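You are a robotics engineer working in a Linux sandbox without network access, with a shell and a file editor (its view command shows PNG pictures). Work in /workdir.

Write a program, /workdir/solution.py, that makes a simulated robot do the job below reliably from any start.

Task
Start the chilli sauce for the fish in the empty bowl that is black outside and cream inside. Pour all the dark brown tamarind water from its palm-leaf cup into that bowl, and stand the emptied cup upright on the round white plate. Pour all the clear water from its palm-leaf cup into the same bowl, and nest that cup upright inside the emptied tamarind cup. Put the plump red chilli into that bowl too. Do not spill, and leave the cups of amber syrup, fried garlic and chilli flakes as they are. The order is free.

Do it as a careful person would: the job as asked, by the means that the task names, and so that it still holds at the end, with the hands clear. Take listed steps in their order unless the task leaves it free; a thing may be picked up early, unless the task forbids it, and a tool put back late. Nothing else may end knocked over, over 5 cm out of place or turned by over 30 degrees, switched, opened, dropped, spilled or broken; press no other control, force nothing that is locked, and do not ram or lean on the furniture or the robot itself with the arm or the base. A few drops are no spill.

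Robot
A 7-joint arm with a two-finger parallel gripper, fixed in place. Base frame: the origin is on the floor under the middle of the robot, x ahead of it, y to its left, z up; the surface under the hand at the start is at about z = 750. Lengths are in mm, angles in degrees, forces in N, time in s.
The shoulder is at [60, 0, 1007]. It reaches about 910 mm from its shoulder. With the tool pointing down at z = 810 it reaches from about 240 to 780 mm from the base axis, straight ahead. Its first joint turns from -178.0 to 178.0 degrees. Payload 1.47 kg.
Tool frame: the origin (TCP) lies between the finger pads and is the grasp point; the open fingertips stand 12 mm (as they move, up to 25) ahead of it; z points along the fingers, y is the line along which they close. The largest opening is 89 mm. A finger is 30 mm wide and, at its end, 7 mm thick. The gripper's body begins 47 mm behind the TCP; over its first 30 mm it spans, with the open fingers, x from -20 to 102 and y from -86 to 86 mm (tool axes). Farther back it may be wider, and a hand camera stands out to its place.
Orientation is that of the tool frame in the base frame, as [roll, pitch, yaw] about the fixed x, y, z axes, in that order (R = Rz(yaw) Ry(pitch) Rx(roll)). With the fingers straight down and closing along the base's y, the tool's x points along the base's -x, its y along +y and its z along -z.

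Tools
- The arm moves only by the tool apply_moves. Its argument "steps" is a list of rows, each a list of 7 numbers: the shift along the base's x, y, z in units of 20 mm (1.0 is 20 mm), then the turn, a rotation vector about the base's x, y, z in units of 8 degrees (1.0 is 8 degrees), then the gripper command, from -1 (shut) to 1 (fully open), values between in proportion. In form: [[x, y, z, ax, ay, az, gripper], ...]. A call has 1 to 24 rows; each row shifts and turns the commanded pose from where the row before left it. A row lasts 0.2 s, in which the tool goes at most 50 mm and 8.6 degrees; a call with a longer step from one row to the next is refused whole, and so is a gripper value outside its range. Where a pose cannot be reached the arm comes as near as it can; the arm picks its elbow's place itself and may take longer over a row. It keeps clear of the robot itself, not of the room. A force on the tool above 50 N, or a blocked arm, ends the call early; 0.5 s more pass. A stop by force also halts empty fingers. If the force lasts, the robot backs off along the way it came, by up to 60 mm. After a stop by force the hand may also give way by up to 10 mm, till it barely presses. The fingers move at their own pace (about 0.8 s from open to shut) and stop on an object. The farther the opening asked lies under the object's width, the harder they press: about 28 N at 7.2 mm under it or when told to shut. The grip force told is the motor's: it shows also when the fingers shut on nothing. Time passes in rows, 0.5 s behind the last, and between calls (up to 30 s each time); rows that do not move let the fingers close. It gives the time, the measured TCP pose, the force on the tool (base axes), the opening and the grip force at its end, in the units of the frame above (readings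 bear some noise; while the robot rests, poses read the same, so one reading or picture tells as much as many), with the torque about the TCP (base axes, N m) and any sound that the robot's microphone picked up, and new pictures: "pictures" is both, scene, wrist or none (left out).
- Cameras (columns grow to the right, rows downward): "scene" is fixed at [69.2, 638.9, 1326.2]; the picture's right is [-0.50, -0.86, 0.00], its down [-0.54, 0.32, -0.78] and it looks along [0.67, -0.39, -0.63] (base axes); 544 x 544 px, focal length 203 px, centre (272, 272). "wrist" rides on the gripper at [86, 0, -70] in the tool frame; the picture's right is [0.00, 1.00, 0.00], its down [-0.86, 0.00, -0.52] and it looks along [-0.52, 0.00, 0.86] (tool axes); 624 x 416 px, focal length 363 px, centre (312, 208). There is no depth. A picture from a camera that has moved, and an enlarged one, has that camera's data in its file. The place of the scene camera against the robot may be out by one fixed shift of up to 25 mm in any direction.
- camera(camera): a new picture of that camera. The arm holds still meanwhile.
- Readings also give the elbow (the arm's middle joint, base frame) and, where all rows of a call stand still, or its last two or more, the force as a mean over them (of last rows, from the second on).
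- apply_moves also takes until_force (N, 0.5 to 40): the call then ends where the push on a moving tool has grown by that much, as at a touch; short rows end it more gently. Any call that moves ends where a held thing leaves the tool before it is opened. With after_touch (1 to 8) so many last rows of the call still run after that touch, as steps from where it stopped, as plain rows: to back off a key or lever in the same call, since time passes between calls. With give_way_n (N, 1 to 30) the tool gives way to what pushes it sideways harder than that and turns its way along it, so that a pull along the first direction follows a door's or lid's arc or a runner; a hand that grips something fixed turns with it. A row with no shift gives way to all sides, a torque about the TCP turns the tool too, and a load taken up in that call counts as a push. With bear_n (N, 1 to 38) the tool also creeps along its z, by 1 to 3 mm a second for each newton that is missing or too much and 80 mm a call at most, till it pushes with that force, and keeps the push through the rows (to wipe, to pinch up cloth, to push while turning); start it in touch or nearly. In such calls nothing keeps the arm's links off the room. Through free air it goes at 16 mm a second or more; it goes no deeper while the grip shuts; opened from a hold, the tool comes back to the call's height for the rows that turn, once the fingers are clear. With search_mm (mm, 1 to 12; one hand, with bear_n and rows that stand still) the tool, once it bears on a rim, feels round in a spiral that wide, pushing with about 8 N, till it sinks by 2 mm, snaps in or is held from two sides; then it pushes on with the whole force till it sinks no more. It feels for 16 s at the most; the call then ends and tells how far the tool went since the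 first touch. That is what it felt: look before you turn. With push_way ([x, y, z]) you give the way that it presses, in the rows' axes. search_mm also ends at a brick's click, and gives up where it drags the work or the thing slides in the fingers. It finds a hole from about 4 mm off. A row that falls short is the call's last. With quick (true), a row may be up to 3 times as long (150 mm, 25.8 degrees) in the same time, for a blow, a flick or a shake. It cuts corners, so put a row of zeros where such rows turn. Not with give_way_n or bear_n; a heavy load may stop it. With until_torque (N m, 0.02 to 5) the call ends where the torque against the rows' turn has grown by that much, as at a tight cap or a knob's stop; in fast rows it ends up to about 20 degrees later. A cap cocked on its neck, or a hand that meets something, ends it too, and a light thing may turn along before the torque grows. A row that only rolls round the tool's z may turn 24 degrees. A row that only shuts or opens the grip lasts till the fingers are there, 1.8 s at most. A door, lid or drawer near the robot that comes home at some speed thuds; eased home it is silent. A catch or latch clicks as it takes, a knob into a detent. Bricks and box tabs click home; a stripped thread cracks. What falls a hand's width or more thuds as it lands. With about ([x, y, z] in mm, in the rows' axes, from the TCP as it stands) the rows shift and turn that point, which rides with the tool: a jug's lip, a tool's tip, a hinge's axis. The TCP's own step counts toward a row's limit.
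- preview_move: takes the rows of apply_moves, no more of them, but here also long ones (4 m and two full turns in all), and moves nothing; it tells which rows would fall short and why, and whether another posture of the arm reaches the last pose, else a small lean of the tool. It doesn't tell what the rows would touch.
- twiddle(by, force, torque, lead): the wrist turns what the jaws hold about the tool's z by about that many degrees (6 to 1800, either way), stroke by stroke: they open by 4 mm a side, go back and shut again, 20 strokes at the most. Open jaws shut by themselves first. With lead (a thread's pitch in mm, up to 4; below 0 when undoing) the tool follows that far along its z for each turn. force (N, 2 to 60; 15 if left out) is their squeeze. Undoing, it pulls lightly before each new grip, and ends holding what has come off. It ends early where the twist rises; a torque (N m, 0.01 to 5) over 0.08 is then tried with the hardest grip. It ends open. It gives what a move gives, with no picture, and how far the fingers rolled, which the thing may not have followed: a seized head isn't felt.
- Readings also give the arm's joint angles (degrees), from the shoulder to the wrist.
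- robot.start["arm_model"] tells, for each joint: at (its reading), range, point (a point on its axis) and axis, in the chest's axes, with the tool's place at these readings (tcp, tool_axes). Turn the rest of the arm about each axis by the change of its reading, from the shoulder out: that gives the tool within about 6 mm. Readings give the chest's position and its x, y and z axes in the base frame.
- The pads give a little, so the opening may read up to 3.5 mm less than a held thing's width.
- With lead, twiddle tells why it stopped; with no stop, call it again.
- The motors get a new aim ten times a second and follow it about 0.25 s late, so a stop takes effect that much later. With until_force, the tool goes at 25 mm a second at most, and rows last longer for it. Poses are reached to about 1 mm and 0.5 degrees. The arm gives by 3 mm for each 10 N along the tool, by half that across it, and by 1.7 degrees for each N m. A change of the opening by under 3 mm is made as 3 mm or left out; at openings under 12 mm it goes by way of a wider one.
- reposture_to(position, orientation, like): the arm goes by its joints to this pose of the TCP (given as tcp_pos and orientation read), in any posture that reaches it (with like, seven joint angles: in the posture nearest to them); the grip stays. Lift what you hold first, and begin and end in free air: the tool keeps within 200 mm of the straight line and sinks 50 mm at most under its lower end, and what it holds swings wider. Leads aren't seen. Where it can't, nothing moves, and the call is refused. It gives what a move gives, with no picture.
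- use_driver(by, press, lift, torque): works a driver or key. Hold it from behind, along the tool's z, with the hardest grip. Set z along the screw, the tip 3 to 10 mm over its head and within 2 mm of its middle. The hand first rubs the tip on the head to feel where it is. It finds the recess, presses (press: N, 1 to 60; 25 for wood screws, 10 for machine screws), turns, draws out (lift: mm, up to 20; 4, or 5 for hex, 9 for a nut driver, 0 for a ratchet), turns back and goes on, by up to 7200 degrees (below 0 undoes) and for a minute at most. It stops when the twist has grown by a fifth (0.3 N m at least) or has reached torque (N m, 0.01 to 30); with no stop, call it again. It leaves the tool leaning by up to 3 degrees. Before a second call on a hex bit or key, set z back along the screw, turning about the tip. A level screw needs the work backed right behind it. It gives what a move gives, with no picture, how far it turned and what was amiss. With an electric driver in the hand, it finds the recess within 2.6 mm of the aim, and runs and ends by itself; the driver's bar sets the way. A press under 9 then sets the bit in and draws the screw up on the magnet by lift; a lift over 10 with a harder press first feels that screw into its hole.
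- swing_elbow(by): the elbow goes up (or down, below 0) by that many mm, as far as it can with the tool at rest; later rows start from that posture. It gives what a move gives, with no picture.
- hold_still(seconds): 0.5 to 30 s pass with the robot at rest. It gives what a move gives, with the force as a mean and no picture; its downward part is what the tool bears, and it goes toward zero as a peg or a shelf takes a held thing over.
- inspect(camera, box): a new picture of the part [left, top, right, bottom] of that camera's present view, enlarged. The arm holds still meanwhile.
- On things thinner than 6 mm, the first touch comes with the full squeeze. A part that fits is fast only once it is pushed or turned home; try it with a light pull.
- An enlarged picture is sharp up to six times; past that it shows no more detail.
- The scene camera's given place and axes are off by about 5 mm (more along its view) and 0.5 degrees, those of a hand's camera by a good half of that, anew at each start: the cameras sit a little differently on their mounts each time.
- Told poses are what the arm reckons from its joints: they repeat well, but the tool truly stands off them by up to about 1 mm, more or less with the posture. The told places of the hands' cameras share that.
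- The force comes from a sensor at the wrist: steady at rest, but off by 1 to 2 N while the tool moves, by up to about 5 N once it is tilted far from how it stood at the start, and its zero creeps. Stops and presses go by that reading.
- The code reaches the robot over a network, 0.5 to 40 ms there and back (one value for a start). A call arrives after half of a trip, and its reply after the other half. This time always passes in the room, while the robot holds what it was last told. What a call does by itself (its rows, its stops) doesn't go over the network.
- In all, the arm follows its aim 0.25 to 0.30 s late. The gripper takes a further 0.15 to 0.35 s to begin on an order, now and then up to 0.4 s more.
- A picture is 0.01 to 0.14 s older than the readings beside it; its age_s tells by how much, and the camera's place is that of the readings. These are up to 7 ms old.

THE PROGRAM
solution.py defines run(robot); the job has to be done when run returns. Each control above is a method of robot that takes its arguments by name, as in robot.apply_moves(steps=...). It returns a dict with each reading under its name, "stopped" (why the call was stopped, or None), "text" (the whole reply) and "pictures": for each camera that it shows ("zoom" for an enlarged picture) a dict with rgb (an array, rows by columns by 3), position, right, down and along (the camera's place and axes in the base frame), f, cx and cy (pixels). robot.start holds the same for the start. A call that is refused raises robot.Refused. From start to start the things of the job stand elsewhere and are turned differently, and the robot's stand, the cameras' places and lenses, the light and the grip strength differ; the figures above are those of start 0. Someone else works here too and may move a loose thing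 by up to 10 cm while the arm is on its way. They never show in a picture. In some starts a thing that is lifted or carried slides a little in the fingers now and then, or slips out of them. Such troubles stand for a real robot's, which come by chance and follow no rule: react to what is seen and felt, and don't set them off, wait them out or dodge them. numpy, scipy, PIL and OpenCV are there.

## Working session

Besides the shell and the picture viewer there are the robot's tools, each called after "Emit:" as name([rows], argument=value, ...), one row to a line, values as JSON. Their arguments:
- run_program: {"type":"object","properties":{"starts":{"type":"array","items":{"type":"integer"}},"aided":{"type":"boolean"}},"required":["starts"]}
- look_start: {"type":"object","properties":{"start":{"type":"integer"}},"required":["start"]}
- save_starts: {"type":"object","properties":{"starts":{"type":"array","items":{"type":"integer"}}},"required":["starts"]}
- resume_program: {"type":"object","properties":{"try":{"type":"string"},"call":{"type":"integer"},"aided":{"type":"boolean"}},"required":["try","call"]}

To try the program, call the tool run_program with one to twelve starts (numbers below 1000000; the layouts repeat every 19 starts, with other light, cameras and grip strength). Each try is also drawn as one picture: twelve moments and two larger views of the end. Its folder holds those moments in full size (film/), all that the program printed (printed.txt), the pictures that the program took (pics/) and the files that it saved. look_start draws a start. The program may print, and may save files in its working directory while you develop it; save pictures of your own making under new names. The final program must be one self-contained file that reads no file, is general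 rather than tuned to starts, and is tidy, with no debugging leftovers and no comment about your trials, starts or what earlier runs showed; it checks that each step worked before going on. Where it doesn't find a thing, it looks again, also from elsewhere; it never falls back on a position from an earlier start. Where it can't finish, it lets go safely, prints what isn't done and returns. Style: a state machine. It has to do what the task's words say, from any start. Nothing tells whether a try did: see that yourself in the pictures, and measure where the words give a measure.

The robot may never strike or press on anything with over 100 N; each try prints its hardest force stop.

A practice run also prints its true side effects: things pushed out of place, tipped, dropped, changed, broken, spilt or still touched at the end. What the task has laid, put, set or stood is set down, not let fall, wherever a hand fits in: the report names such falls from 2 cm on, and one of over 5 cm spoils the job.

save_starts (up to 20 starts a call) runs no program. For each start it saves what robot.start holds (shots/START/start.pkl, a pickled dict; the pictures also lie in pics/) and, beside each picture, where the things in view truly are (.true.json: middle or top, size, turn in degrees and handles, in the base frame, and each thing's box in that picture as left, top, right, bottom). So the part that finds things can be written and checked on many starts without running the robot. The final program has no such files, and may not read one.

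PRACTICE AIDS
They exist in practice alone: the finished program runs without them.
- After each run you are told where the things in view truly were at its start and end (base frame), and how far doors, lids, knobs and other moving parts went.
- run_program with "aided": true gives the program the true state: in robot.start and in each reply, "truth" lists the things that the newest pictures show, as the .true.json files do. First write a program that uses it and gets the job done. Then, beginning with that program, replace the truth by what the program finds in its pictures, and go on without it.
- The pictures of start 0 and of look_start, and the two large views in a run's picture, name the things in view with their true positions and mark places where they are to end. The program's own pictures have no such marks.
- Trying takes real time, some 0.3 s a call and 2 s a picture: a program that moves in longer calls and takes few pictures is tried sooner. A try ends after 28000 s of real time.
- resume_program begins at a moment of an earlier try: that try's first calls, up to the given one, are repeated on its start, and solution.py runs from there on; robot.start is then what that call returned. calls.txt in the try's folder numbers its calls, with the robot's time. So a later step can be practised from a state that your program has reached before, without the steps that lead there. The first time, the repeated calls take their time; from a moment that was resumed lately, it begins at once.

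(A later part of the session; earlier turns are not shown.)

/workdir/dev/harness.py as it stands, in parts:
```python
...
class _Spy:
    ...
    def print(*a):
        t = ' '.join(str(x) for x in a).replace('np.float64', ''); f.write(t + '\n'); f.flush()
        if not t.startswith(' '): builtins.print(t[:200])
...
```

View /tmp/a.png

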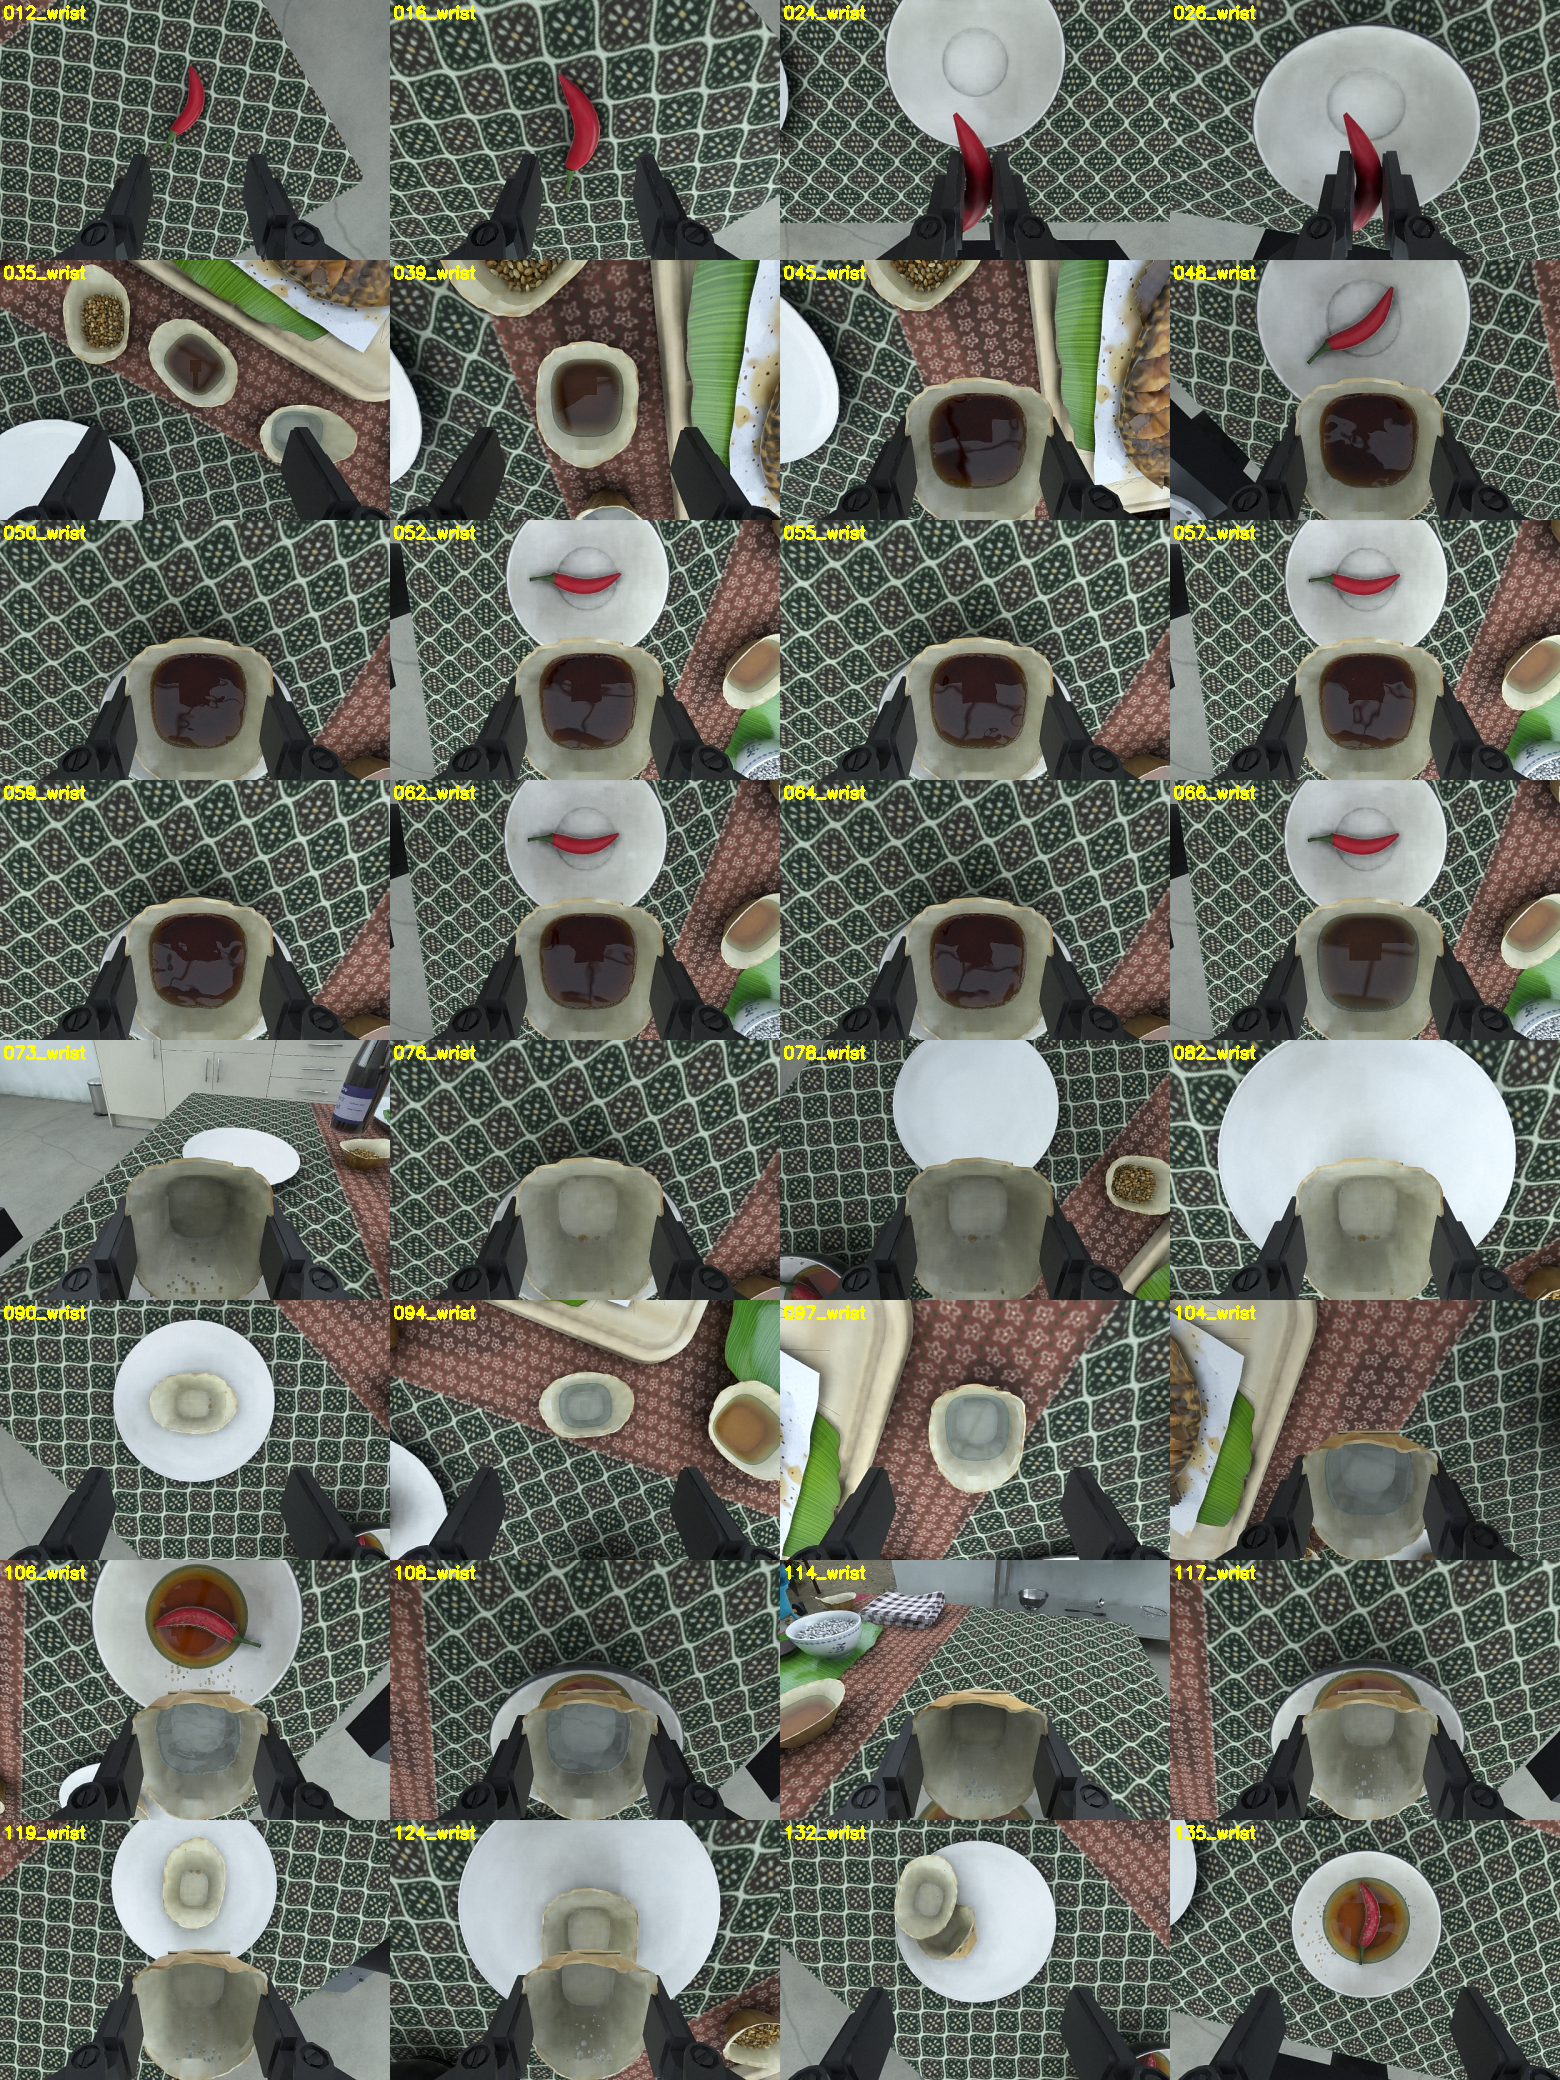

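```bash
cd /workdir; cat > dev/lg.py <<'E'
import pickle,sys,numpy as np
L=pickle.load(open(sys.argv[1]+'/log.pkl','rb')); a,b=int(sys.argv[2]),int(sys.argv[3])
for e in L:
    if a<=e['n']<=b:
        r=e['reply']; tr=''
        if len(sys.argv)>4: tr=[(t['name'][:5],t['centre'],t['yaw'],t['tilt']) for t in r.get('truth',[]) if any(k in t['name'] for k in sys.argv[4:])] if e['name']=='camera' else ''
        print(e['n'],e['state'],e['name'][:6],r.get('clock'),r.get('tcp_pos'),r.get('orientation'),r.get('width'),r.get('grasp_force'),r.get('contact_force'),(r['stopped'] or '')[:20],tr)
E
python3 dev/lg.py runs/006_start12 14 25 chilli;  python3 dev/lg.py runs/006_start0 16 23 chilli; python3 dev/lg.py runs/006_start12 99 107 water tamar; ls runs/006_start12/film; tail -12 runs/006_start12/calls.txt | cut -c1-200
```

```text
14 pick apply_ 24.4 [459.7, -271.9, 822.6] [-179.9, -0.2, -50.8] 52.0 0.0 [-0.4, 0.2, 0.2]  
15 pick apply_ 28.0 [460.2, -272.4, 777.2] [-179.9, -0.2, -50.7] 52.0 0.0 [-0.2, 0.0, 0.3]  
16 pick apply_ 29.9 [460.1, -272.5, 778.2] [-179.8, 0.0, -50.7] 17.2 28.5 [-0.2, -0.2, 0.1]  
17 pick apply_ 32.4 [459.6, -272.4, 869.4] [-179.8, 0.0, -50.7] 16.8 28.2 [-0.4, 0.1, -0.1]  
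18 lay_chilli apply_ 37.4 [414.5, 121.6, 922.3] [-179.7, -13.3, -0.4] 16.8 28.1 [-0.2, 0.2, 0.2]  
19 lay_chilli camera None None None None None None  [('plump', [406.0, 127.0, 902.0], 180.0, 13)]
20 lay_chilli apply_ 39.5 [476.0, 122.5, 870.2] [-179.9, -0.2, 16.6] 16.4 28.1 [-0.1, 0.0, -0.2]  
21 lay_chilli camera None None None None None None  [('plump', [462.0, 124.0, 852.0], -163.0, 0)]
22 lay_chilli apply_ 41.3 [476.5, 122.3, 822.9] [-179.9, -0.2, 16.6] 16.4 27.2 [-0.3, 0.1, 0.3]  
23 lay_chilli apply_ 43.8 [476.6, 121.7, 798.6] [-179.7, 0.4, 16.6] 16.4 27.7 [0.2, 0.0, 0.4] stopped in row 10: t 
24 lay_chilli apply_ 45.2 [476.8, 122.8, 798.2] [-179.7, 0.3, 16.6] 42.0 0.0 [-0.2, -0.1, 0.1]  
25 lay_chilli apply_ 47.0 [476.3, 122.6, 902.4] [-179.7, 0.3, 16.6] 42.0 0.2 [-0.2, 0.1, 0.2]  
16 pick apply_ 29.9 [570.6, -191.4, 777.5] [-179.9, -0.1, 29.8] 18.9 27.6 [0.1, -0.1, 0.4]  
17 pick apply_ 32.5 [570.9, -191.2, 869.4] [-179.9, -0.1, 29.8] 18.3 28.2 [0.2, 0.0, 0.1]  
18 lay_chilli apply_ 37.3 [324.9, 99.7, 932.2] [180.0, -0.2, 75.2] 18.3 28.1 [0.1, 0.4, 0.1]  
19 lay_chilli camera None None None None None None  [('plump', [317.0, 90.0, 914.0], -103.0, 1)]
20 lay_chilli apply_ 39.9 [330.9, 124.3, 869.2] [-179.9, 0.0, 24.9] 18.3 28.0 [0.3, -0.2, 0.2]  
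21 lay_chilli camera None None None None None None  [('plump', [318.0, 124.0, 852.0], -153.0, 1)]
22 lay_chilli apply_ 41.8 [330.7, 124.4, 822.7] [-179.9, 0.0, 25.0] 18.0 27.4 [0.4, -0.2, 0.1]  
23 lay_chilli apply_ 44.1 [331.1, 124.5, 800.8] [-179.9, 0.0, 25.0] 18.0 27.6 [0.1, -0.1, 0.1] stopped in row 9: th 
99 set_cup apply_ 181.9 [466.3, 420.5, 867.5] [-179.8, -0.4, 135.3] 58.8 27.5 [-0.2, 0.2, 0.2]  
100 set_cup apply_ 183.3 [466.5, 420.4, 854.9] [-179.6, 0.3, 135.7] 58.8 28.3 [-0.1, 0.4, 0.1]  
101 set_cup camera None None None None None None  [('tamar', [468.0, 421.0, 778.0], -44.0, 0), ('water', [468.0, 419.0, 842.0], -44.0, 0)]
102 set_cup apply_ 184.7 [465.9, 421.8, 840.1] [-179.7, -0.4, 135.7] 58.8 27.8 [0.2, 0.4, 0.1]  
103 set_cup apply_ 187.9 [466.2, 421.9, 806.5] [-179.8, -0.4, 135.2] 58.8 28.0 [-0.1, 0.2, 0.5] stopped in row 13: t 
104 set_cup apply_ 189.2 [466.1, 421.9, 806.5] [-179.8, -0.4, 135.2] 83.6 0.1 [-0.2, 0.2, 0.1]  
105 set_cup apply_ 190.8 [466.4, 421.4, 861.1] [-179.8, -0.4, 135.2] 83.6 0.1 [0.0, 0.3, 0.0]  
106 set_cup apply_ 192.0 [466.2, 421.4, 861.0] [-179.9, -0.4, 135.2] 88.4 0.2 [-0.1, 0.3, 0.2]  
107 set_cup apply_ 195.8 [433.4, 385.4, 950.6] [-179.9, -24.9, 45.6] 88.4 0.0 [-0.2, 0.3, 0.0]  
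00_0s.png
01_17s.png
02_37s.png
03_49s.png
04_61s.png
05_84s.png
06_102s.png
07_123s.png
08_138s.png
09_158s.png
10_188s.png
11_199s.png
99 181.9 s apply_moves
100 183.3 s apply_moves
101 183.3 s camera
102 184.7 s apply_moves
103 187.9 s apply_moves
104 189.2 s apply_moves
105 190.8 s apply_moves
106 192.0 s apply_moves
107 195.8 s apply_moves
108 195.8 s camera
109 198.7 s apply_moves
110 198.7 s camera
```

```bash
cd /workdir; ls; ls runs; wc -l src/* dev/*; cat mk.sh; cat src/a_head.py
```

```text
__pycache__
dev
mk.sh
ov.py
pics
runs
shots
solution.py
src
start0
002_start16
003_start16
004_start13
005_start100
005_start101
005_start102
005_start103
005_start104
005_start95
005_start96
005_start97
005_start98
005_start99
006_start0
006_start12
  112 src/a_head.py
  322 src/b_see.py
  240 src/c_arm.py
  356 src/d_job.py
   44 dev/base.py
   18 dev/e1.py
   41 dev/e2.py
   43 dev/e3.py
   23 dev/e4.py
   30 dev/ev1.py
   23 dev/ev2.py
   14 dev/ev3.py
   20 dev/ev4.py
   13 dev/ev5.py
   38 dev/harness.py
   27 dev/kin.py
    7 dev/lg.py
   53 dev/rimfit.py
   14 dev/sheet.py
 1438 total
cd /workdir
cat src/a_head.py src/b_see.py src/c_arm.py src/d_job.py > solution.py
[ "$1" = final ] || cat dev/harness.py >> solution.py
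python3 -m py_compile solution.py
"""Start the chilli sauce: chilli, tamarind water and clear water go into the bowl, the cups onto the plate.

Lengths are in mm, angles in degrees, places in the base frame. The job is the state machine `Job`.
"""
from dataclasses import dataclass, replace

import cv2
import numpy as np
from scipy import ndimage
from scipy.optimize import least_squares
from scipy.spatial.transform import Rotation

TABLE = 750.0
WORK_AREA = (150.0, 790.0, -480.0, 780.0)       # x from, x to, y from, y to

CAMERA = np.array([86.0, 0.0, -70.0])           # the wrist camera in the tool frame
CAMERA_LEAN = 31.0
OPEN = 89.0
DOWN = np.diag([-1.0, 1.0, -1.0])               # fingers down, camera behind the heading
UP = np.array([0.0, 0.0, 1.0])


# ---------------------------------------------------------------- geometry

def wrap(angle):
    return (angle + 180.0) % 360.0 - 180.0


def turn(yaw, pitch=0.0, roll=0.0):
    return Rotation.from_euler("ZXY", [yaw, roll, pitch], degrees=True).as_matrix()


def heading(yaw):
    return np.array([np.cos(np.radians(yaw)), np.sin(np.radians(yaw)), 0.0])


def apart(a, b):
    return float(np.hypot(a[0] - b[0], a[1] - b[1]))


def tip_length(opening):
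    """How far the fingertips stand ahead of the TCP."""
    return float(np.interp(opening, [15, 45, 59, 75, OPEN], [25.1, 23.4, 21.0, 17.0, 12.3]))


# ---------------------------------------------------------------- the things

@dataclass(frozen=True, eq=False)
class Shape:
    """A vessel, known by its rim: points round it, counter-clockwise, from the middle of its foot."""
    rim: np.ndarray
    round: bool

    @property
    def length(self):
        return float(np.ptp(self.rim[:, 0]))

    @property
    def width(self):
        return float(np.ptp(self.rim[:, 1]))

    @property
    def height(self):
        return float(self.rim[:, 2].mean())


def round_shape(radius, height):
    return Shape(np.array([heading(a) * radius + UP * height for a in range(0, 360, 4)]), True)


def boat_shape(*scale):
    """A palm-leaf cup: a boat with its low end toward +x and its high end toward -x."""
    side = np.array([(51, 0, 33.8), (49.2, 8.1, 33.8), (44.9, 16, 33.3), (39, 24, 31.8), (29.2, 31.1, 30.7),
                     (15.2, 35, 30.7), (0, 35.6, 30.6), (-15, 34.5, 30.3), (-29, 31, 32), (-39.5, 24.3, 36.6),
                     (-45.5, 16.1, 41.5), (-48.9, 8, 43.7), (-50.2, 0, 44.1)])
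    loop = np.vstack([side, side[-2::-1] * (1, -1, 1)])
    steps = np.arange(0, len(loop) - 1, 1 / 3)
    return Shape(np.stack([np.interp(steps, range(len(loop)), c) for c in loop.T], 1) * scale, False)


SHAPES = {
    "bowl": round_shape(74.3, 67.0),
    "plate": round_shape(100.2, 19.0),
    "tamarind": boat_shape(1.0, 1.0, 1.0),
    "water": boat_shape(0.923, 0.922, 1.09),
    "syrup": boat_shape(1.173, 1.187, 0.93),
    "garlic": boat_shape(0.923, 0.922, 0.93),
}

GRIP_WIDTH = {"tamarind": 64.0, "water": 59.0, "chilli": 19.0}
GRIP_HEIGHT = {"tamarind": 33.0, "water": 37.0, "chilli": 27.5}     # of the TCP over the thing's foot
PLATE_FLOOR = TABLE + 6.5
NEST_FLOOR = PLATE_FLOOR + 6.0
OBSTACLES = {                                   # radius and top of a cylinder round the thing
    "bowl": (76.0, 819.0), "plate": (100.0, 771.0), "bottle": (50.0, 1050.0),
    "tamarind": (46.0, 795.0), "water": (43.0, 799.0), "syrup": (54.0, 792.0), "garlic": (43.0, 792.0),
}


@dataclass
class Thing:
    """Something seen: where its foot is, which way it points and how well the picture bears that out."""
    kind: str
    at: np.ndarray
    yaw: float = 0.0
    support: float = 1.0
    seen: float = 1.0

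    def points(self, local):
        return local @ turn(self.yaw).T + self.at
```

```bash
cd /workdir; cat src/b_see.py
```

```text
# ---------------------------------------------------------------- seeing

class View:
    """A picture with its camera, and the parts of it that the hand hides."""

    def __init__(self, picture, mount_error):
        self.rgb = cv2.GaussianBlur(picture["rgb"].astype(np.float32), (0, 0), 0.7)
        self.told_eye = np.array(picture["position"], float)
        self.told_axes = np.array([picture[k] for k in ("right", "down", "along")], float)
        self.f = picture["f"]
        self.centre = np.array([picture["cx"], picture["cy"]]) - 0.5
        self.hidden = np.zeros(self.rgb.shape[:2], np.uint8)
        self.remount(mount_error)

    def remount(self, error):
        """Allow for the camera sitting off on its mount: a shift and a turn, both in its own axes."""
        self.eye = self.told_eye + error[:3] @ self.told_axes
        self.axes = Rotation.from_rotvec(error[3:], degrees=True).as_matrix() @ self.told_axes

    def depth(self, points):
        return np.maximum((points - self.eye) @ self.axes[2], 1.0)

    def project(self, points):
        return (points - self.eye) @ self.axes[:2].T * (self.f / self.depth(points))[..., None] + self.centre

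    def on_level(self, uv, z):
        rays = np.c_[(uv - self.centre) / self.f, np.ones(len(uv))] @ self.axes
        return self.eye + rays * ((z - self.eye[2]) / rays[:, 2:])

    def hide(self, points, margin=3):
        hull = cv2.convexHull(self.project(points).round().astype(np.int32))
        cv2.fillConvexPoly(self.hidden, hull, 1)
        cv2.polylines(self.hidden, [hull], True, 1, 2 * margin)

    def pixels(self, image, uv):
        """The image at these pixel places; NaN where they are hidden or outside the picture."""
        uv = np.ascontiguousarray(uv, np.float32)
        grid = uv.reshape(len(uv), -1, 2)
        values = cv2.remap(image, grid, None, cv2.INTER_LINEAR)
        unseen = cv2.remap(self.hidden, grid, None, cv2.INTER_NEAREST, borderValue=1)
        values[unseen > 0] = np.nan
        return values.reshape(uv.shape[:-1] + image.shape[2:])

    def colours(self, points):
        values = self.pixels(self.rgb, self.project(points))
        return values[np.isfinite(values[..., 0])]

    def plan(self, image, z, area, step):
        """The image as seen from straight above in the plane at height z, and the place of each cell."""
        x, y = np.meshgrid(np.arange(area[0], area[1], step), np.arange(area[2], area[3], step), indexing="ij")
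        places = np.stack([x, y, np.full_like(x, z)], -1)
        return self.pixels(image, self.project(places)), places

    def paleness(self):
        """High on the cream and white things, low on the cloth."""
        pale = self.rgb[..., :2].min(-1)
        return pale / max(float(np.percentile(pale, 97)), 1.0)

    def yellowness(self):
        """High on palm leaf, low on white china and on the cloth."""
        smooth = cv2.GaussianBlur(self.rgb, (0, 0), 0.8)
        return 4.0 * (smooth[..., :2].min(-1) - smooth[..., 2]) / (smooth.max(-1) + 40)

    def redness(self):
        return np.log((self.rgb[..., 0] + 12) / (self.rgb[..., 1] + 12))


def around(place, reach):
    return place[0] - reach, place[0] + reach, place[1] - reach, place[1] + reach


def disc(size):
    size = 2 * int(size / 2) + 1
    return cv2.getStructuringElement(cv2.MORPH_ELLIPSE, (size, size))


def matching_spots(first, second):
    """Pixel places of the same spots of the tablecloth in two views."""
    step, patch, play = 1.25, 22, 13
    plans = [view.plan(view.rgb[..., 1].copy(), TABLE, WORK_AREA, step) for view in (first, second)]
    (a, places), (b, _) = plans
    here, there = [], []
    for i in range(patch + play, a.shape[0] - patch - play, 30):
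        for j in range(patch + play, a.shape[1] - patch - play, 30):
            spot = a[i - patch:i + patch + 1, j - patch:j + patch + 1]
            field = b[i - patch - play:i + patch + play + 1, j - patch - play:j + patch + play + 1]
            if not np.isfinite(spot.sum() + field.sum()) or np.abs(np.diff(spot)).mean() < 4:
                continue
            match = cv2.matchTemplate(field, spot, cv2.TM_CCOEFF_NORMED)
            u, v = np.unravel_index(match.argmax(), match.shape)
            if match[u, v] < 0.7 or min(u, v) == 0 or max(u, v) == 2 * play:
                continue
            fine = [(c[0] - c[2]) / (2 * (c[0] - 2 * c[1] + c[2]) - 1e-9)
                    for c in (match[u - 1:u + 2, v], match[u, v - 1:v + 2])]
            here.append(places[i, j])
            there.append(places[i, j] + np.r_[(np.add((u, v), fine) - play) * step, 0])
    return first.project(np.reshape(here, (-1, 3))), second.project(np.reshape(there, (-1, 3)))


def measure_mount_error(views):
    """The wrist camera's mounting error that makes these views agree about the tablecloth."""
    pairs = [(a, b, *matching_spots(a, b)) for i, a in enumerate(views) for b in views[i + 1:]]
    usual = np.array([3.0, 3.0, 3.0, 0.3, 0.3, 0.3])

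    def misses(error):
        for view in views:
            view.remount(error)
        gaps = [(a.on_level(ua, TABLE) - b.on_level(ub, TABLE))[:, :2].ravel() for a, b, ua, ub in pairs]
        return np.concatenate(gaps + [error / usual])

    error = least_squares(misses, np.zeros(6), loss="soft_l1", f_scale=0.5, x_scale=usual).x
    misses(error)
    return error


def likely_places(view, image, shape, foot, area, most):
    """Rough (x, y, yaw) of places where the image is high just inside the shape's rim and low just outside."""
    step = 4.0 if shape.round else 2.5
    border = shape.length / 2 + 14
    plan, places = view.plan(image, foot + shape.height, np.add(area, [-border, border] * 2), step)
    seen = np.isfinite(plan).astype(np.float32)
    plan = cv2.morphologyEx(np.nan_to_num(plan, nan=9.0), cv2.MORPH_OPEN, disc(3)) * seen
    half = int(border / step)
    yaws = [0] if shape.round else range(0, 180, 15)
    scores = []
    for yaw in yaws:
        mask = np.zeros((2 * half + 1,) * 2, np.uint8)
        outline = (shape.rim @ turn(yaw).T)[:, 1::-1] / step + half
        cv2.fillPoly(mask, [(outline * 16).astype(np.int32)], 1, shift=4)
        inset = (ndimage.distance_transform_edt(mask) - ndimage.distance_transform_edt(1 - mask)) * step
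        means, shares = [], []
        for band in ((inset > 0) & (inset <= 9), (inset < 0) & (inset >= -9)):
            kernel = band.astype(np.float32) / band.sum()
            shares.append(cv2.filter2D(seen, -1, kernel, borderType=cv2.BORDER_CONSTANT))
            means.append(cv2.filter2D(plan, -1, kernel, borderType=cv2.BORDER_CONSTANT) / (shares[-1] + 0.05))
        scores.append((means[0] - means[1]) * (np.minimum(*shares) > (0.25 if shape.round else 0.5)))
    top = np.max(scores, 0)
    peaks = np.argwhere((top == ndimage.maximum_filter(top, int(40 / step))) & (top > 0.1))
    peaks = sorted(map(tuple, peaks), key=lambda cell: -top[cell])[:most]
    return [(*places[cell][:2], yaws[int(np.argmax([s[cell] for s in scores]))]) for cell in peaks]


def fit_outline(view, image, outline, guess, spans, slack=1e3):
    """Move outline(parameters) onto the edges where the image falls off outward.

    Returns the parameters, the share of the visible outline that lies on an edge, and the visible share.
    """
    guess = fitted = np.array(guess, float)
    for span in spans:
        points = outline(fitted)
        uv = view.project(points)
        scale = (view.f / view.depth(points))[:, None]
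        along = np.roll(uv, -1, 0) - np.roll(uv, 1, 0)
        along /= np.linalg.norm(along, axis=1, keepdims=True) + 1e-9
        out = along[:, ::-1] * (-1, 1)
        pitch, side = 0.25, int(np.clip(span, 2.0, 4.0) / 0.25)
        offsets = np.arange(-int(span / pitch) - side, int(span / pitch) + side + 1) * pitch
        line = uv[:, None] + (out * scale)[:, None] * offsets[:, None]
        profile = np.mean([view.pixels(image, line + (along * scale * s)[:, None]) for s in (-1.2, 0, 1.2)], 0)
        visible = np.isfinite(profile).all(1)
        taper = np.linspace(0.3, 1.0, side)
        kernel = np.r_[taper, 0, -taper[::-1]] / taper.sum()
        fall = ndimage.correlate1d(np.nan_to_num(profile), kernel, axis=1)[:, side:-side]
        offsets = offsets[side:-side]
        pick = np.argmax(fall * np.exp(-0.5 * (offsets / span) ** 2), 1)
        edge = visible & (fall[np.arange(len(pick)), pick] > 0.07) & (np.abs(offsets[pick]) < span - pitch)
        if edge.sum() < 10:
            return fitted, 0.0, float(visible.mean())
        target = uv + out * scale * offsets[pick][:, None]

        def misses(parameters):
            off = ((view.project(outline(parameters)) - target) * out / scale).sum(1)
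            return np.r_[off[edge], (parameters - guess) / slack]

        fitted = least_squares(misses, fitted, loss="cauchy", f_scale=max(span / 4, 0.6), max_nfev=12).x
    on_edge = np.exp(-0.5 * (misses(fitted)[:edge.sum()] / (0.6 * spans[-1])) ** 2)
    return fitted, float(on_edge.sum() / visible.sum()), float(visible.mean())


def fit_vessel(view, image, kind, foot, guess):
    """The vessel of this kind that fits best near the guess (x, y, yaw), whichever way it points."""
    shape = SHAPES[kind]
    fits = []
    for yaw in [0.0] if shape.round else [guess[2], guess[2] + 180.0]:
        def outline(p):
            return shape.rim @ turn(p[2]).T + (p[0], p[1], foot)
        spans = (9.0, 5.0, 3.5) if shape.round else (7.0, 4.0, 2.5, 2.0)
        p, support, seen = fit_outline(view, image, outline, (guess[0], guess[1], yaw), spans)
        fits.append(Thing(kind, np.array([p[0], p[1], foot]), wrap(p[2]), support, seen))
    return max(fits, key=lambda thing: thing.support)


def cup_contents(view, cup):
    """What a cup holds, from the colour in its middle as a share of its wall's colour; None if hidden."""
    rim = SHAPES[cup.kind].rim
    wall = view.colours(cup.points(rim * (0.88, 0.88, 0.9)))
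    middle = view.colours(cup.points(np.vstack([rim * (s, s, 0) + UP * 16 for s in (0.1, 0.2, 0.3, 0.38)])))
    if len(wall) < 10 or len(middle) < 150:
        return None
    cream = np.percentile(wall, 70, axis=0)
    red, green, blue = np.median(middle, 0) / cream
    grain = np.median(np.abs(middle[4:, 1] - middle[:-4, 1])) / cream[1]
    if cream[:2].min() < 0.4 * np.percentile(view.rgb[::4, ::4, 1], 97):
        return None
    if grain > 0.035:
        return "garlic"
    if red < 0.55 and green < 0.85 * red + 0.07:
        return "tamarind"
    if blue < 0.85 * red:
        return "syrup"
    return "water" if blue > 1.02 * red and green < 0.9 else "nothing"


def find_cups(view, area):
    """The cups that stand on the table in this area, each named after what it holds."""
    image = view.paleness()
    cups = []
    for guess in likely_places(view, image, SHAPES["tamarind"], TABLE, area, 8):
        cup = fit_vessel(view, image, "tamarind", TABLE, guess)
        contents = cup_contents(view, cup)
        if contents in SHAPES:
            cup = fit_vessel(view, image, contents, TABLE, (*cup.at[:2], cup.yaw))
            if cup.support > 0.7 and cup.seen > 0.55 and cup_contents(view, cup) == contents:
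                cups.append(cup)
    return cups


def find_dishes(view, kind, area):
    """Bowls or plates in this area: a round rim of the right size with a pale, even lining."""
    image = view.paleness()
    shape = SHAPES[kind]
    dishes = []
    for guess in likely_places(view, image, shape, TABLE, area, 3):
        dish = fit_vessel(view, image, kind, TABLE, guess)
        lining = view.pixels(image, view.project(dish.points(shape.rim * (0.9, 0.9, 1.0))))
        lining = lining[np.isfinite(lining)]
        if dish.support > 0.87 and dish.seen > 0.35 and len(lining) and np.percentile(lining, 20) > 0.5:
            dishes.append(dish)
    return dishes


def find_bare_cups(view, kind, foot, area):
    """Emptied cups of this kind in this area, on the cloth or on the plate."""
    cups = []
    for image in (view.yellowness(), view.paleness()):
        for guess in likely_places(view, image, SHAPES[kind], foot, area, 2):
            cups.append(fit_vessel(view, image, kind, foot, guess))
    return [cup for cup in cups if cup.support > 0.65 and cup.seen > 0.55]


def blobs(view, mask, z):
    """Each patch of a mask as points on the level z, with its area in square mm."""
    labels, count = ndimage.label(mask & (view.hidden == 0))
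    for index, box in enumerate(ndimage.find_objects(labels), 1):
        rows, columns = np.nonzero(labels[box] == index)
        if len(rows) > 25:
            points = view.on_level(np.c_[columns + box[1].start, rows + box[0].start], z)
            depth = view.depth(points)
            yield points, float(np.sum(depth ** 3) / view.f ** 2 / abs(view.eye[2] - z))


def inside(area, place):
    return area[0] <= place[0] <= area[1] and area[2] <= place[1] <= area[3]


def red_mask(view):
    red = (view.redness() > 0.85) & (view.rgb[..., 2] > 0.75 * view.rgb[..., 1])
    return ndimage.binary_fill_holes(cv2.morphologyEx(red.astype(np.uint8), cv2.MORPH_CLOSE, disc(5)))


def find_chillies(view, area, foot=TABLE):
    """Plump red chillies in this area, each by the middle of its body and the way it runs there."""
    chillies = []
    for points, size in blobs(view, red_mask(view), foot + 9.0):
        middle = points.mean(0)
        flat = points[:, :2] - middle[:2]
        way = np.linalg.eigh(flat.T @ flat)[1][:, 1]
        along = flat @ way
        waist = np.abs(along) < 13
        if not (inside(area, middle) and 55 < np.ptp(along) < 100 and 650 < size < 1700 and waist.any()):
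            continue
        across = flat @ (-way[1], way[0])
        slope, offset = np.polyfit(along[waist], across[waist], 1)
        if 12 < size / np.ptp(along) < 22 and np.ptp(across[waist]) < 30:
            yaw = np.degrees(np.arctan2(way[1], way[0]) + np.arctan(slope))
            chillies.append(Thing("chilli", middle + (-way[1] * offset, way[0] * offset, -9.0), yaw, seen=size / 1200))
    return chillies


def find_bottles(view):
    """The tall sauce bottle, by the purple band of its label (its purple cap shows farther from the camera)."""
    white = np.percentile(view.rgb.reshape(-1, 3), 97, axis=0)
    red, green, blue = np.moveaxis((view.rgb + 10) / white, -1, 0)
    purple = ((blue > 1.15 * green) & (blue > 1.1 * red) & (red > 0.93 * green)).astype(np.uint8)
    bottles = []
    for points, size in blobs(view, cv2.morphologyEx(purple, cv2.MORPH_CLOSE, disc(9)) > 0, TABLE + 70):
        label = points.mean(0)
        if size > 150 and inside(WORK_AREA, label):
            behind = (label - view.eye) * (1, 1, 0)
            bottles.append(Thing("bottle", label + 25 * behind / np.linalg.norm(behind) - 70 * UP, seen=size / 1000))
    return sorted(bottles, key=lambda bottle: apart(bottle.at, view.eye))[:1]


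def find(view, kind, area):
    if kind == "chilli":
        return find_chillies(view, area)
    if SHAPES[kind].round:
        return find_dishes(view, kind, area)
    return [cup for cup in find_cups(view, area) if cup.kind == kind]


def fit_held_cup(view, kind, rim_at):
    """How a cup has moved in the fingers; rim_at(moved) gives its rim for (along, across, up, pitch)."""
    fits = [fit_outline(view, view.yellowness(), rim_at, guess, (7.0, 4.0, 2.5, 2.0), slack=(8.0, 3.0, 8.0, 10.0))
            for guess in [(0, 0, 0, 0)]]
    return max(fits, key=lambda fit: fit[1])


def best(things):
    return max(things, key=lambda thing: thing.support * (1 + thing.seen), default=None)
```

```bash
cd /workdir; cat src/c_arm.py
```

```text
# ---------------------------------------------------------------- moving

class Setback(Exception):
    """A step did not work out; the state machine decides how to go on."""


class Dropped(Setback):
    """The held thing has left the fingers."""


@dataclass(frozen=True, eq=False)
class Pose:
    """Place and attitude of the hand or of what it holds. A positive pitch dips the end at the heading."""
    at: np.ndarray
    yaw: float
    pitch: float = 0.0
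    roll: float = 0.0

    @property
    def axes(self):
        return turn(self.yaw, self.pitch, self.roll)

    def shifted(self, by):
        return replace(self, at=self.at + by)

    def at_height(self, z):
        return replace(self, at=np.array([self.at[0], self.at[1], z]))


@dataclass(frozen=True, eq=False)
class Hold:
    """Where the tool is in the frame of the held thing."""
    shift: np.ndarray
    axes: np.ndarray

    def tool(self, pose):
        return pose.at + pose.axes @ self.shift, pose.axes @ self.axes


BARE = Hold(np.zeros(3), DOWN)


def finger_points(opening, side):
    """Corners of one finger and its linkage in the tool frame."""
    tip = tip_length(opening)
    return np.array([(x, side * (opening / 2 + y), z) for x in (-16, 16)
                     for y, z in ((-1, tip), (8, tip), (-1, -47), (25, tip - 38), (42, -47))])


def hand_points(opening):
    """Points on the outside of the fingers, the gripper's body, the camera and the wrist."""
    body = [(x, y, z) for x, y in ((-22, 0), (-22, 45), (-22, -45), (60, 0), (104, 18), (104, -18)) for z in (-47, -95)]
    wrist = [(48 * c, 48 * s, z) for c, s, _ in map(heading, range(0, 360, 60)) for z in (-130, -200, -280)]
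    return np.vstack([finger_points(opening, 1), finger_points(opening, -1), body, wrist])


class Kinematics:
    """The arm's joints, to tell beforehand which poses it reaches with its elbow up."""
    EASY = np.array([(-120, 120), (-48, 100), (-1, 1), (38, 174), (-120, 120), (-20, 150), (-169, 169)])

    def __init__(self, start):
        model = start["arm_model"]
        chest, origin = np.array(start["chest axes"]), np.array(start["chest position"])
        self.angles = np.array(model["at"])
        self.points = np.array(model["point"]) @ chest + origin
        self.axes = np.array(model["axis"]) @ chest
        self.axes /= np.linalg.norm(self.axes, axis=1, keepdims=True)
        self.tcp = np.array(model["tcp"]) @ chest + origin
        self.tool_axes = (np.array(model["tool_axes"]) @ chest).T
        self.shoulder = self.points[0]

    def bearing(self, place):
        return float(np.degrees(np.arctan2(place[1] - self.shoulder[1], place[0] - self.shoulder[0])))

    def forward(self, angles):
        spin, shift, points, axes = np.eye(3), np.zeros(3), [], []
        turns = Rotation.from_rotvec(self.axes * (angles - self.angles)[:, None], degrees=True).as_matrix()
        for point, axis, joint in zip(self.points, self.axes, turns):
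            points.append(spin @ point + shift)
            axes.append(spin @ axis)
            shift = shift + spin @ (point - joint @ point)
            spin = spin @ joint
        return spin @ self.tcp + shift, spin @ self.tool_axes, np.array(points), np.array(axes)

    def posture(self, tcp, tool_axes):
        """Joint angles for this tool pose, or None if it is not within easy reach."""
        bearing = self.bearing(tcp)
        facing = np.degrees(np.arctan2(-tool_axes[0, 1], tool_axes[1, 1]))
        angles = np.array([bearing, 10, 0, 100, 0, 70, wrap(bearing + 180 - facing)], float)
        for _ in range(30):
            place, attitude, points, axes = self.forward(angles)
            miss = np.r_[(tcp - place) / 300, Rotation.from_matrix(tool_axes @ attitude.T).as_rotvec()]
            if np.abs(miss).max() < 5e-4:
                easy = np.all((angles >= self.EASY[:, 0]) & (angles <= self.EASY[:, 1]))
                return angles if easy else None
            jacobian = np.vstack([np.cross(axes, place - points).T / 300, axes.T])
            jacobian[:, 2] = 0
            change = jacobian.T @ np.linalg.solve(jacobian @ jacobian.T + 1e-4 * np.eye(6), miss)
            angles += np.degrees(change * min(1.0, 0.4 / np.abs(change).max()))
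        return None


class Arm:
    """Smooth, checked moves of the hand or of what it holds, and pictures from the wrist."""

    def __init__(self, robot):
        self.robot = robot
        self.reading = robot.start
        self.joints = Kinematics(robot.start)
        self.command = float(np.clip(2 * self.opening / OPEN - 1, -1, 1))
        self.hold = BARE
        self.held_width = None
        self.mount_error = np.zeros(6)

    @property
    def opening(self):
        return self.reading["width"]

    @property
    def tool(self):
        attitude = Rotation.from_euler("xyz", self.reading["orientation"], degrees=True)
        return np.array(self.reading["tcp_pos"], float), attitude.as_matrix()

    @property
    def pose(self):
        tcp, tool_axes = self.tool
        axes = tool_axes @ self.hold.axes.T
        yaw, roll, pitch = Rotation.from_matrix(axes).as_euler("ZXY", degrees=True)
        return Pose(tcp - axes @ self.hold.shift, yaw, pitch, roll)

    def outward(self, place, twist=0.0):
        """The yaw that has the camera facing away from the robot, plus a twist of the last joint."""
        return self.joints.bearing(place) + 180.0 + twist

    def twist(self, pose):
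        return wrap(pose.yaw - self.outward(pose.at))

    def reaches(self, pose):
        return self.joints.posture(*self.hold.tool(pose)) is not None

    def hand(self, pose, opening=None):
        tcp, tool_axes = self.hold.tool(pose)
        return hand_points(opening or self.opening) @ tool_axes.T + tcp

    def between(self, start, goal, share, tuck=0.0):
        """A pose on the way: straight, but round the robot's column and never through the last joint's end."""
        at = start.at + (goal.at - start.at) * share
        radius = apart(at, self.joints.shoulder)
        least = min(apart(start.at, self.joints.shoulder), apart(goal.at, self.joints.shoulder), 300.0)
        wanted = max(radius - tuck * np.sin(np.pi * share), least)
        at = at + heading(self.joints.bearing(at)) * (wanted - radius)
        twist, pitch, roll = (a + (b - a) * share for a, b in (
            (self.twist(start), self.twist(goal)), (start.pitch, goal.pitch), (start.roll, goal.roll)))
        return Pose(at, self.outward(at, twist), pitch, roll)

    def move(self, goal, speed=200.0, spin=38.0, tuck=0.0):
        """Go to the goal, easing in and out; speed and spin are the top rates, per second."""
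        start = self.pose
        self.follow(lambda share: self.between(start, goal, share, tuck), speed, spin)

    def follow(self, path, speed, spin):
        tools = [self.hold.tool(path(share)) for share in np.linspace(0, 1, 21)]
        steps = np.array([self._step(a, b) for a, b in zip(tools, tools[1:])])
        seconds = 20 * max(np.linalg.norm(steps[:, :3], axis=1).max() / speed,
                           np.linalg.norm(steps[:, 3:], axis=1).max() / spin)
        parts = int(np.ceil(seconds / 4.0 + 1e-6))
        rates = np.ones(int(np.ceil(seconds / parts / 0.2)) + 3)
        ramp = np.minimum(np.arange(len(rates)), np.arange(len(rates))[::-1])
        rates = np.minimum((ramp + 1) / 4.0, rates)
        for part in range(parts):
            self._run([path((part + share) / parts) for share in np.cumsum(rates) / rates.sum()])
            if self.reading["stopped"]:
                raise Setback(f"the move was stopped ({self.reading['stopped']})")
        if np.linalg.norm(self.tool[0] - tools[-1][0]) > 8:
            raise Setback("the arm fell short of its goal")

    def lower(self, goal, force=3.5):
        """Go slowly to the goal; tells whether a touch ended the move."""
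        start = self.pose
        count = int(np.clip(np.linalg.norm(goal.at - start.at) / 3.0, 2, 24))
        self._run([self.between(start, goal, share) for share in np.arange(1, count + 1) / count], until_force=force)
        return bool(self.reading["stopped"])

    def reposture(self, pose):
        """Go by the joints to the elbow-up posture for this pose."""
        tcp, tool_axes = self.hold.tool(pose)
        angles = self.joints.posture(tcp, tool_axes)
        if angles is None:
            raise Setback("the pose is out of reach")
        orientation = Rotation.from_matrix(tool_axes).as_euler("xyz", degrees=True)
        self._call("reposture_to", position=tcp.tolist(), orientation=orientation.tolist(), like=angles.tolist())

    def grip(self, opening):
        self.command = float(np.clip(2 * opening / OPEN - 1, -1, 1))
        self._call("apply_moves", steps=[[0, 0, 0, 0, 0, 0, self.command]])

    def take_up(self, pose):
        """From now on, move the thing in the fingers, which has this pose."""
        tcp, tool_axes = self.tool
        self.hold = Hold(pose.axes.T @ (tcp - pose.at), pose.axes.T @ tool_axes)
        self.held_width = self.opening

    def let_go(self, opening):
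        self.hold, self.held_width = BARE, None
        self.grip(opening)

    def wait(self, seconds):
        self._call("hold_still", seconds=seconds)

    def look(self):
        self._call("camera", camera="wrist")
        return self.view()

    def view(self):
        view = View(self.reading["pictures"]["wrist"], self.mount_error)
        tcp, tool_axes = self.tool
        for side in (1, -1):
            view.hide(finger_points(self.opening, side) @ tool_axes.T + tcp)
        return view

    @staticmethod
    def _step(a, b):
        return np.r_[b[0] - a[0], Rotation.from_matrix(b[1] @ a[1].T).as_rotvec(degrees=True)]

    def _run(self, poses, **options):
        tools = [self.tool] + [self.hold.tool(pose) for pose in poses]
        rows = [(self._step(a, b) / (20, 20, 20, 8, 8, 8)).tolist() + [self.command] for a, b in zip(tools, tools[1:])]
        self._call("apply_moves", steps=rows, **options)

    def _call(self, name, **arguments):
        try:
            reply = getattr(self.robot, name)(**arguments)
        except self.robot.Refused as refusal:
            raise Setback(f"{name} was refused ({refusal})") from None
        self.reading = {**self.reading, **reply}
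        if self.held_width is not None and self.opening < self.held_width - 7:
            self.hold, self.held_width = BARE, None
            raise Dropped("the thing slipped out of the fingers")
```

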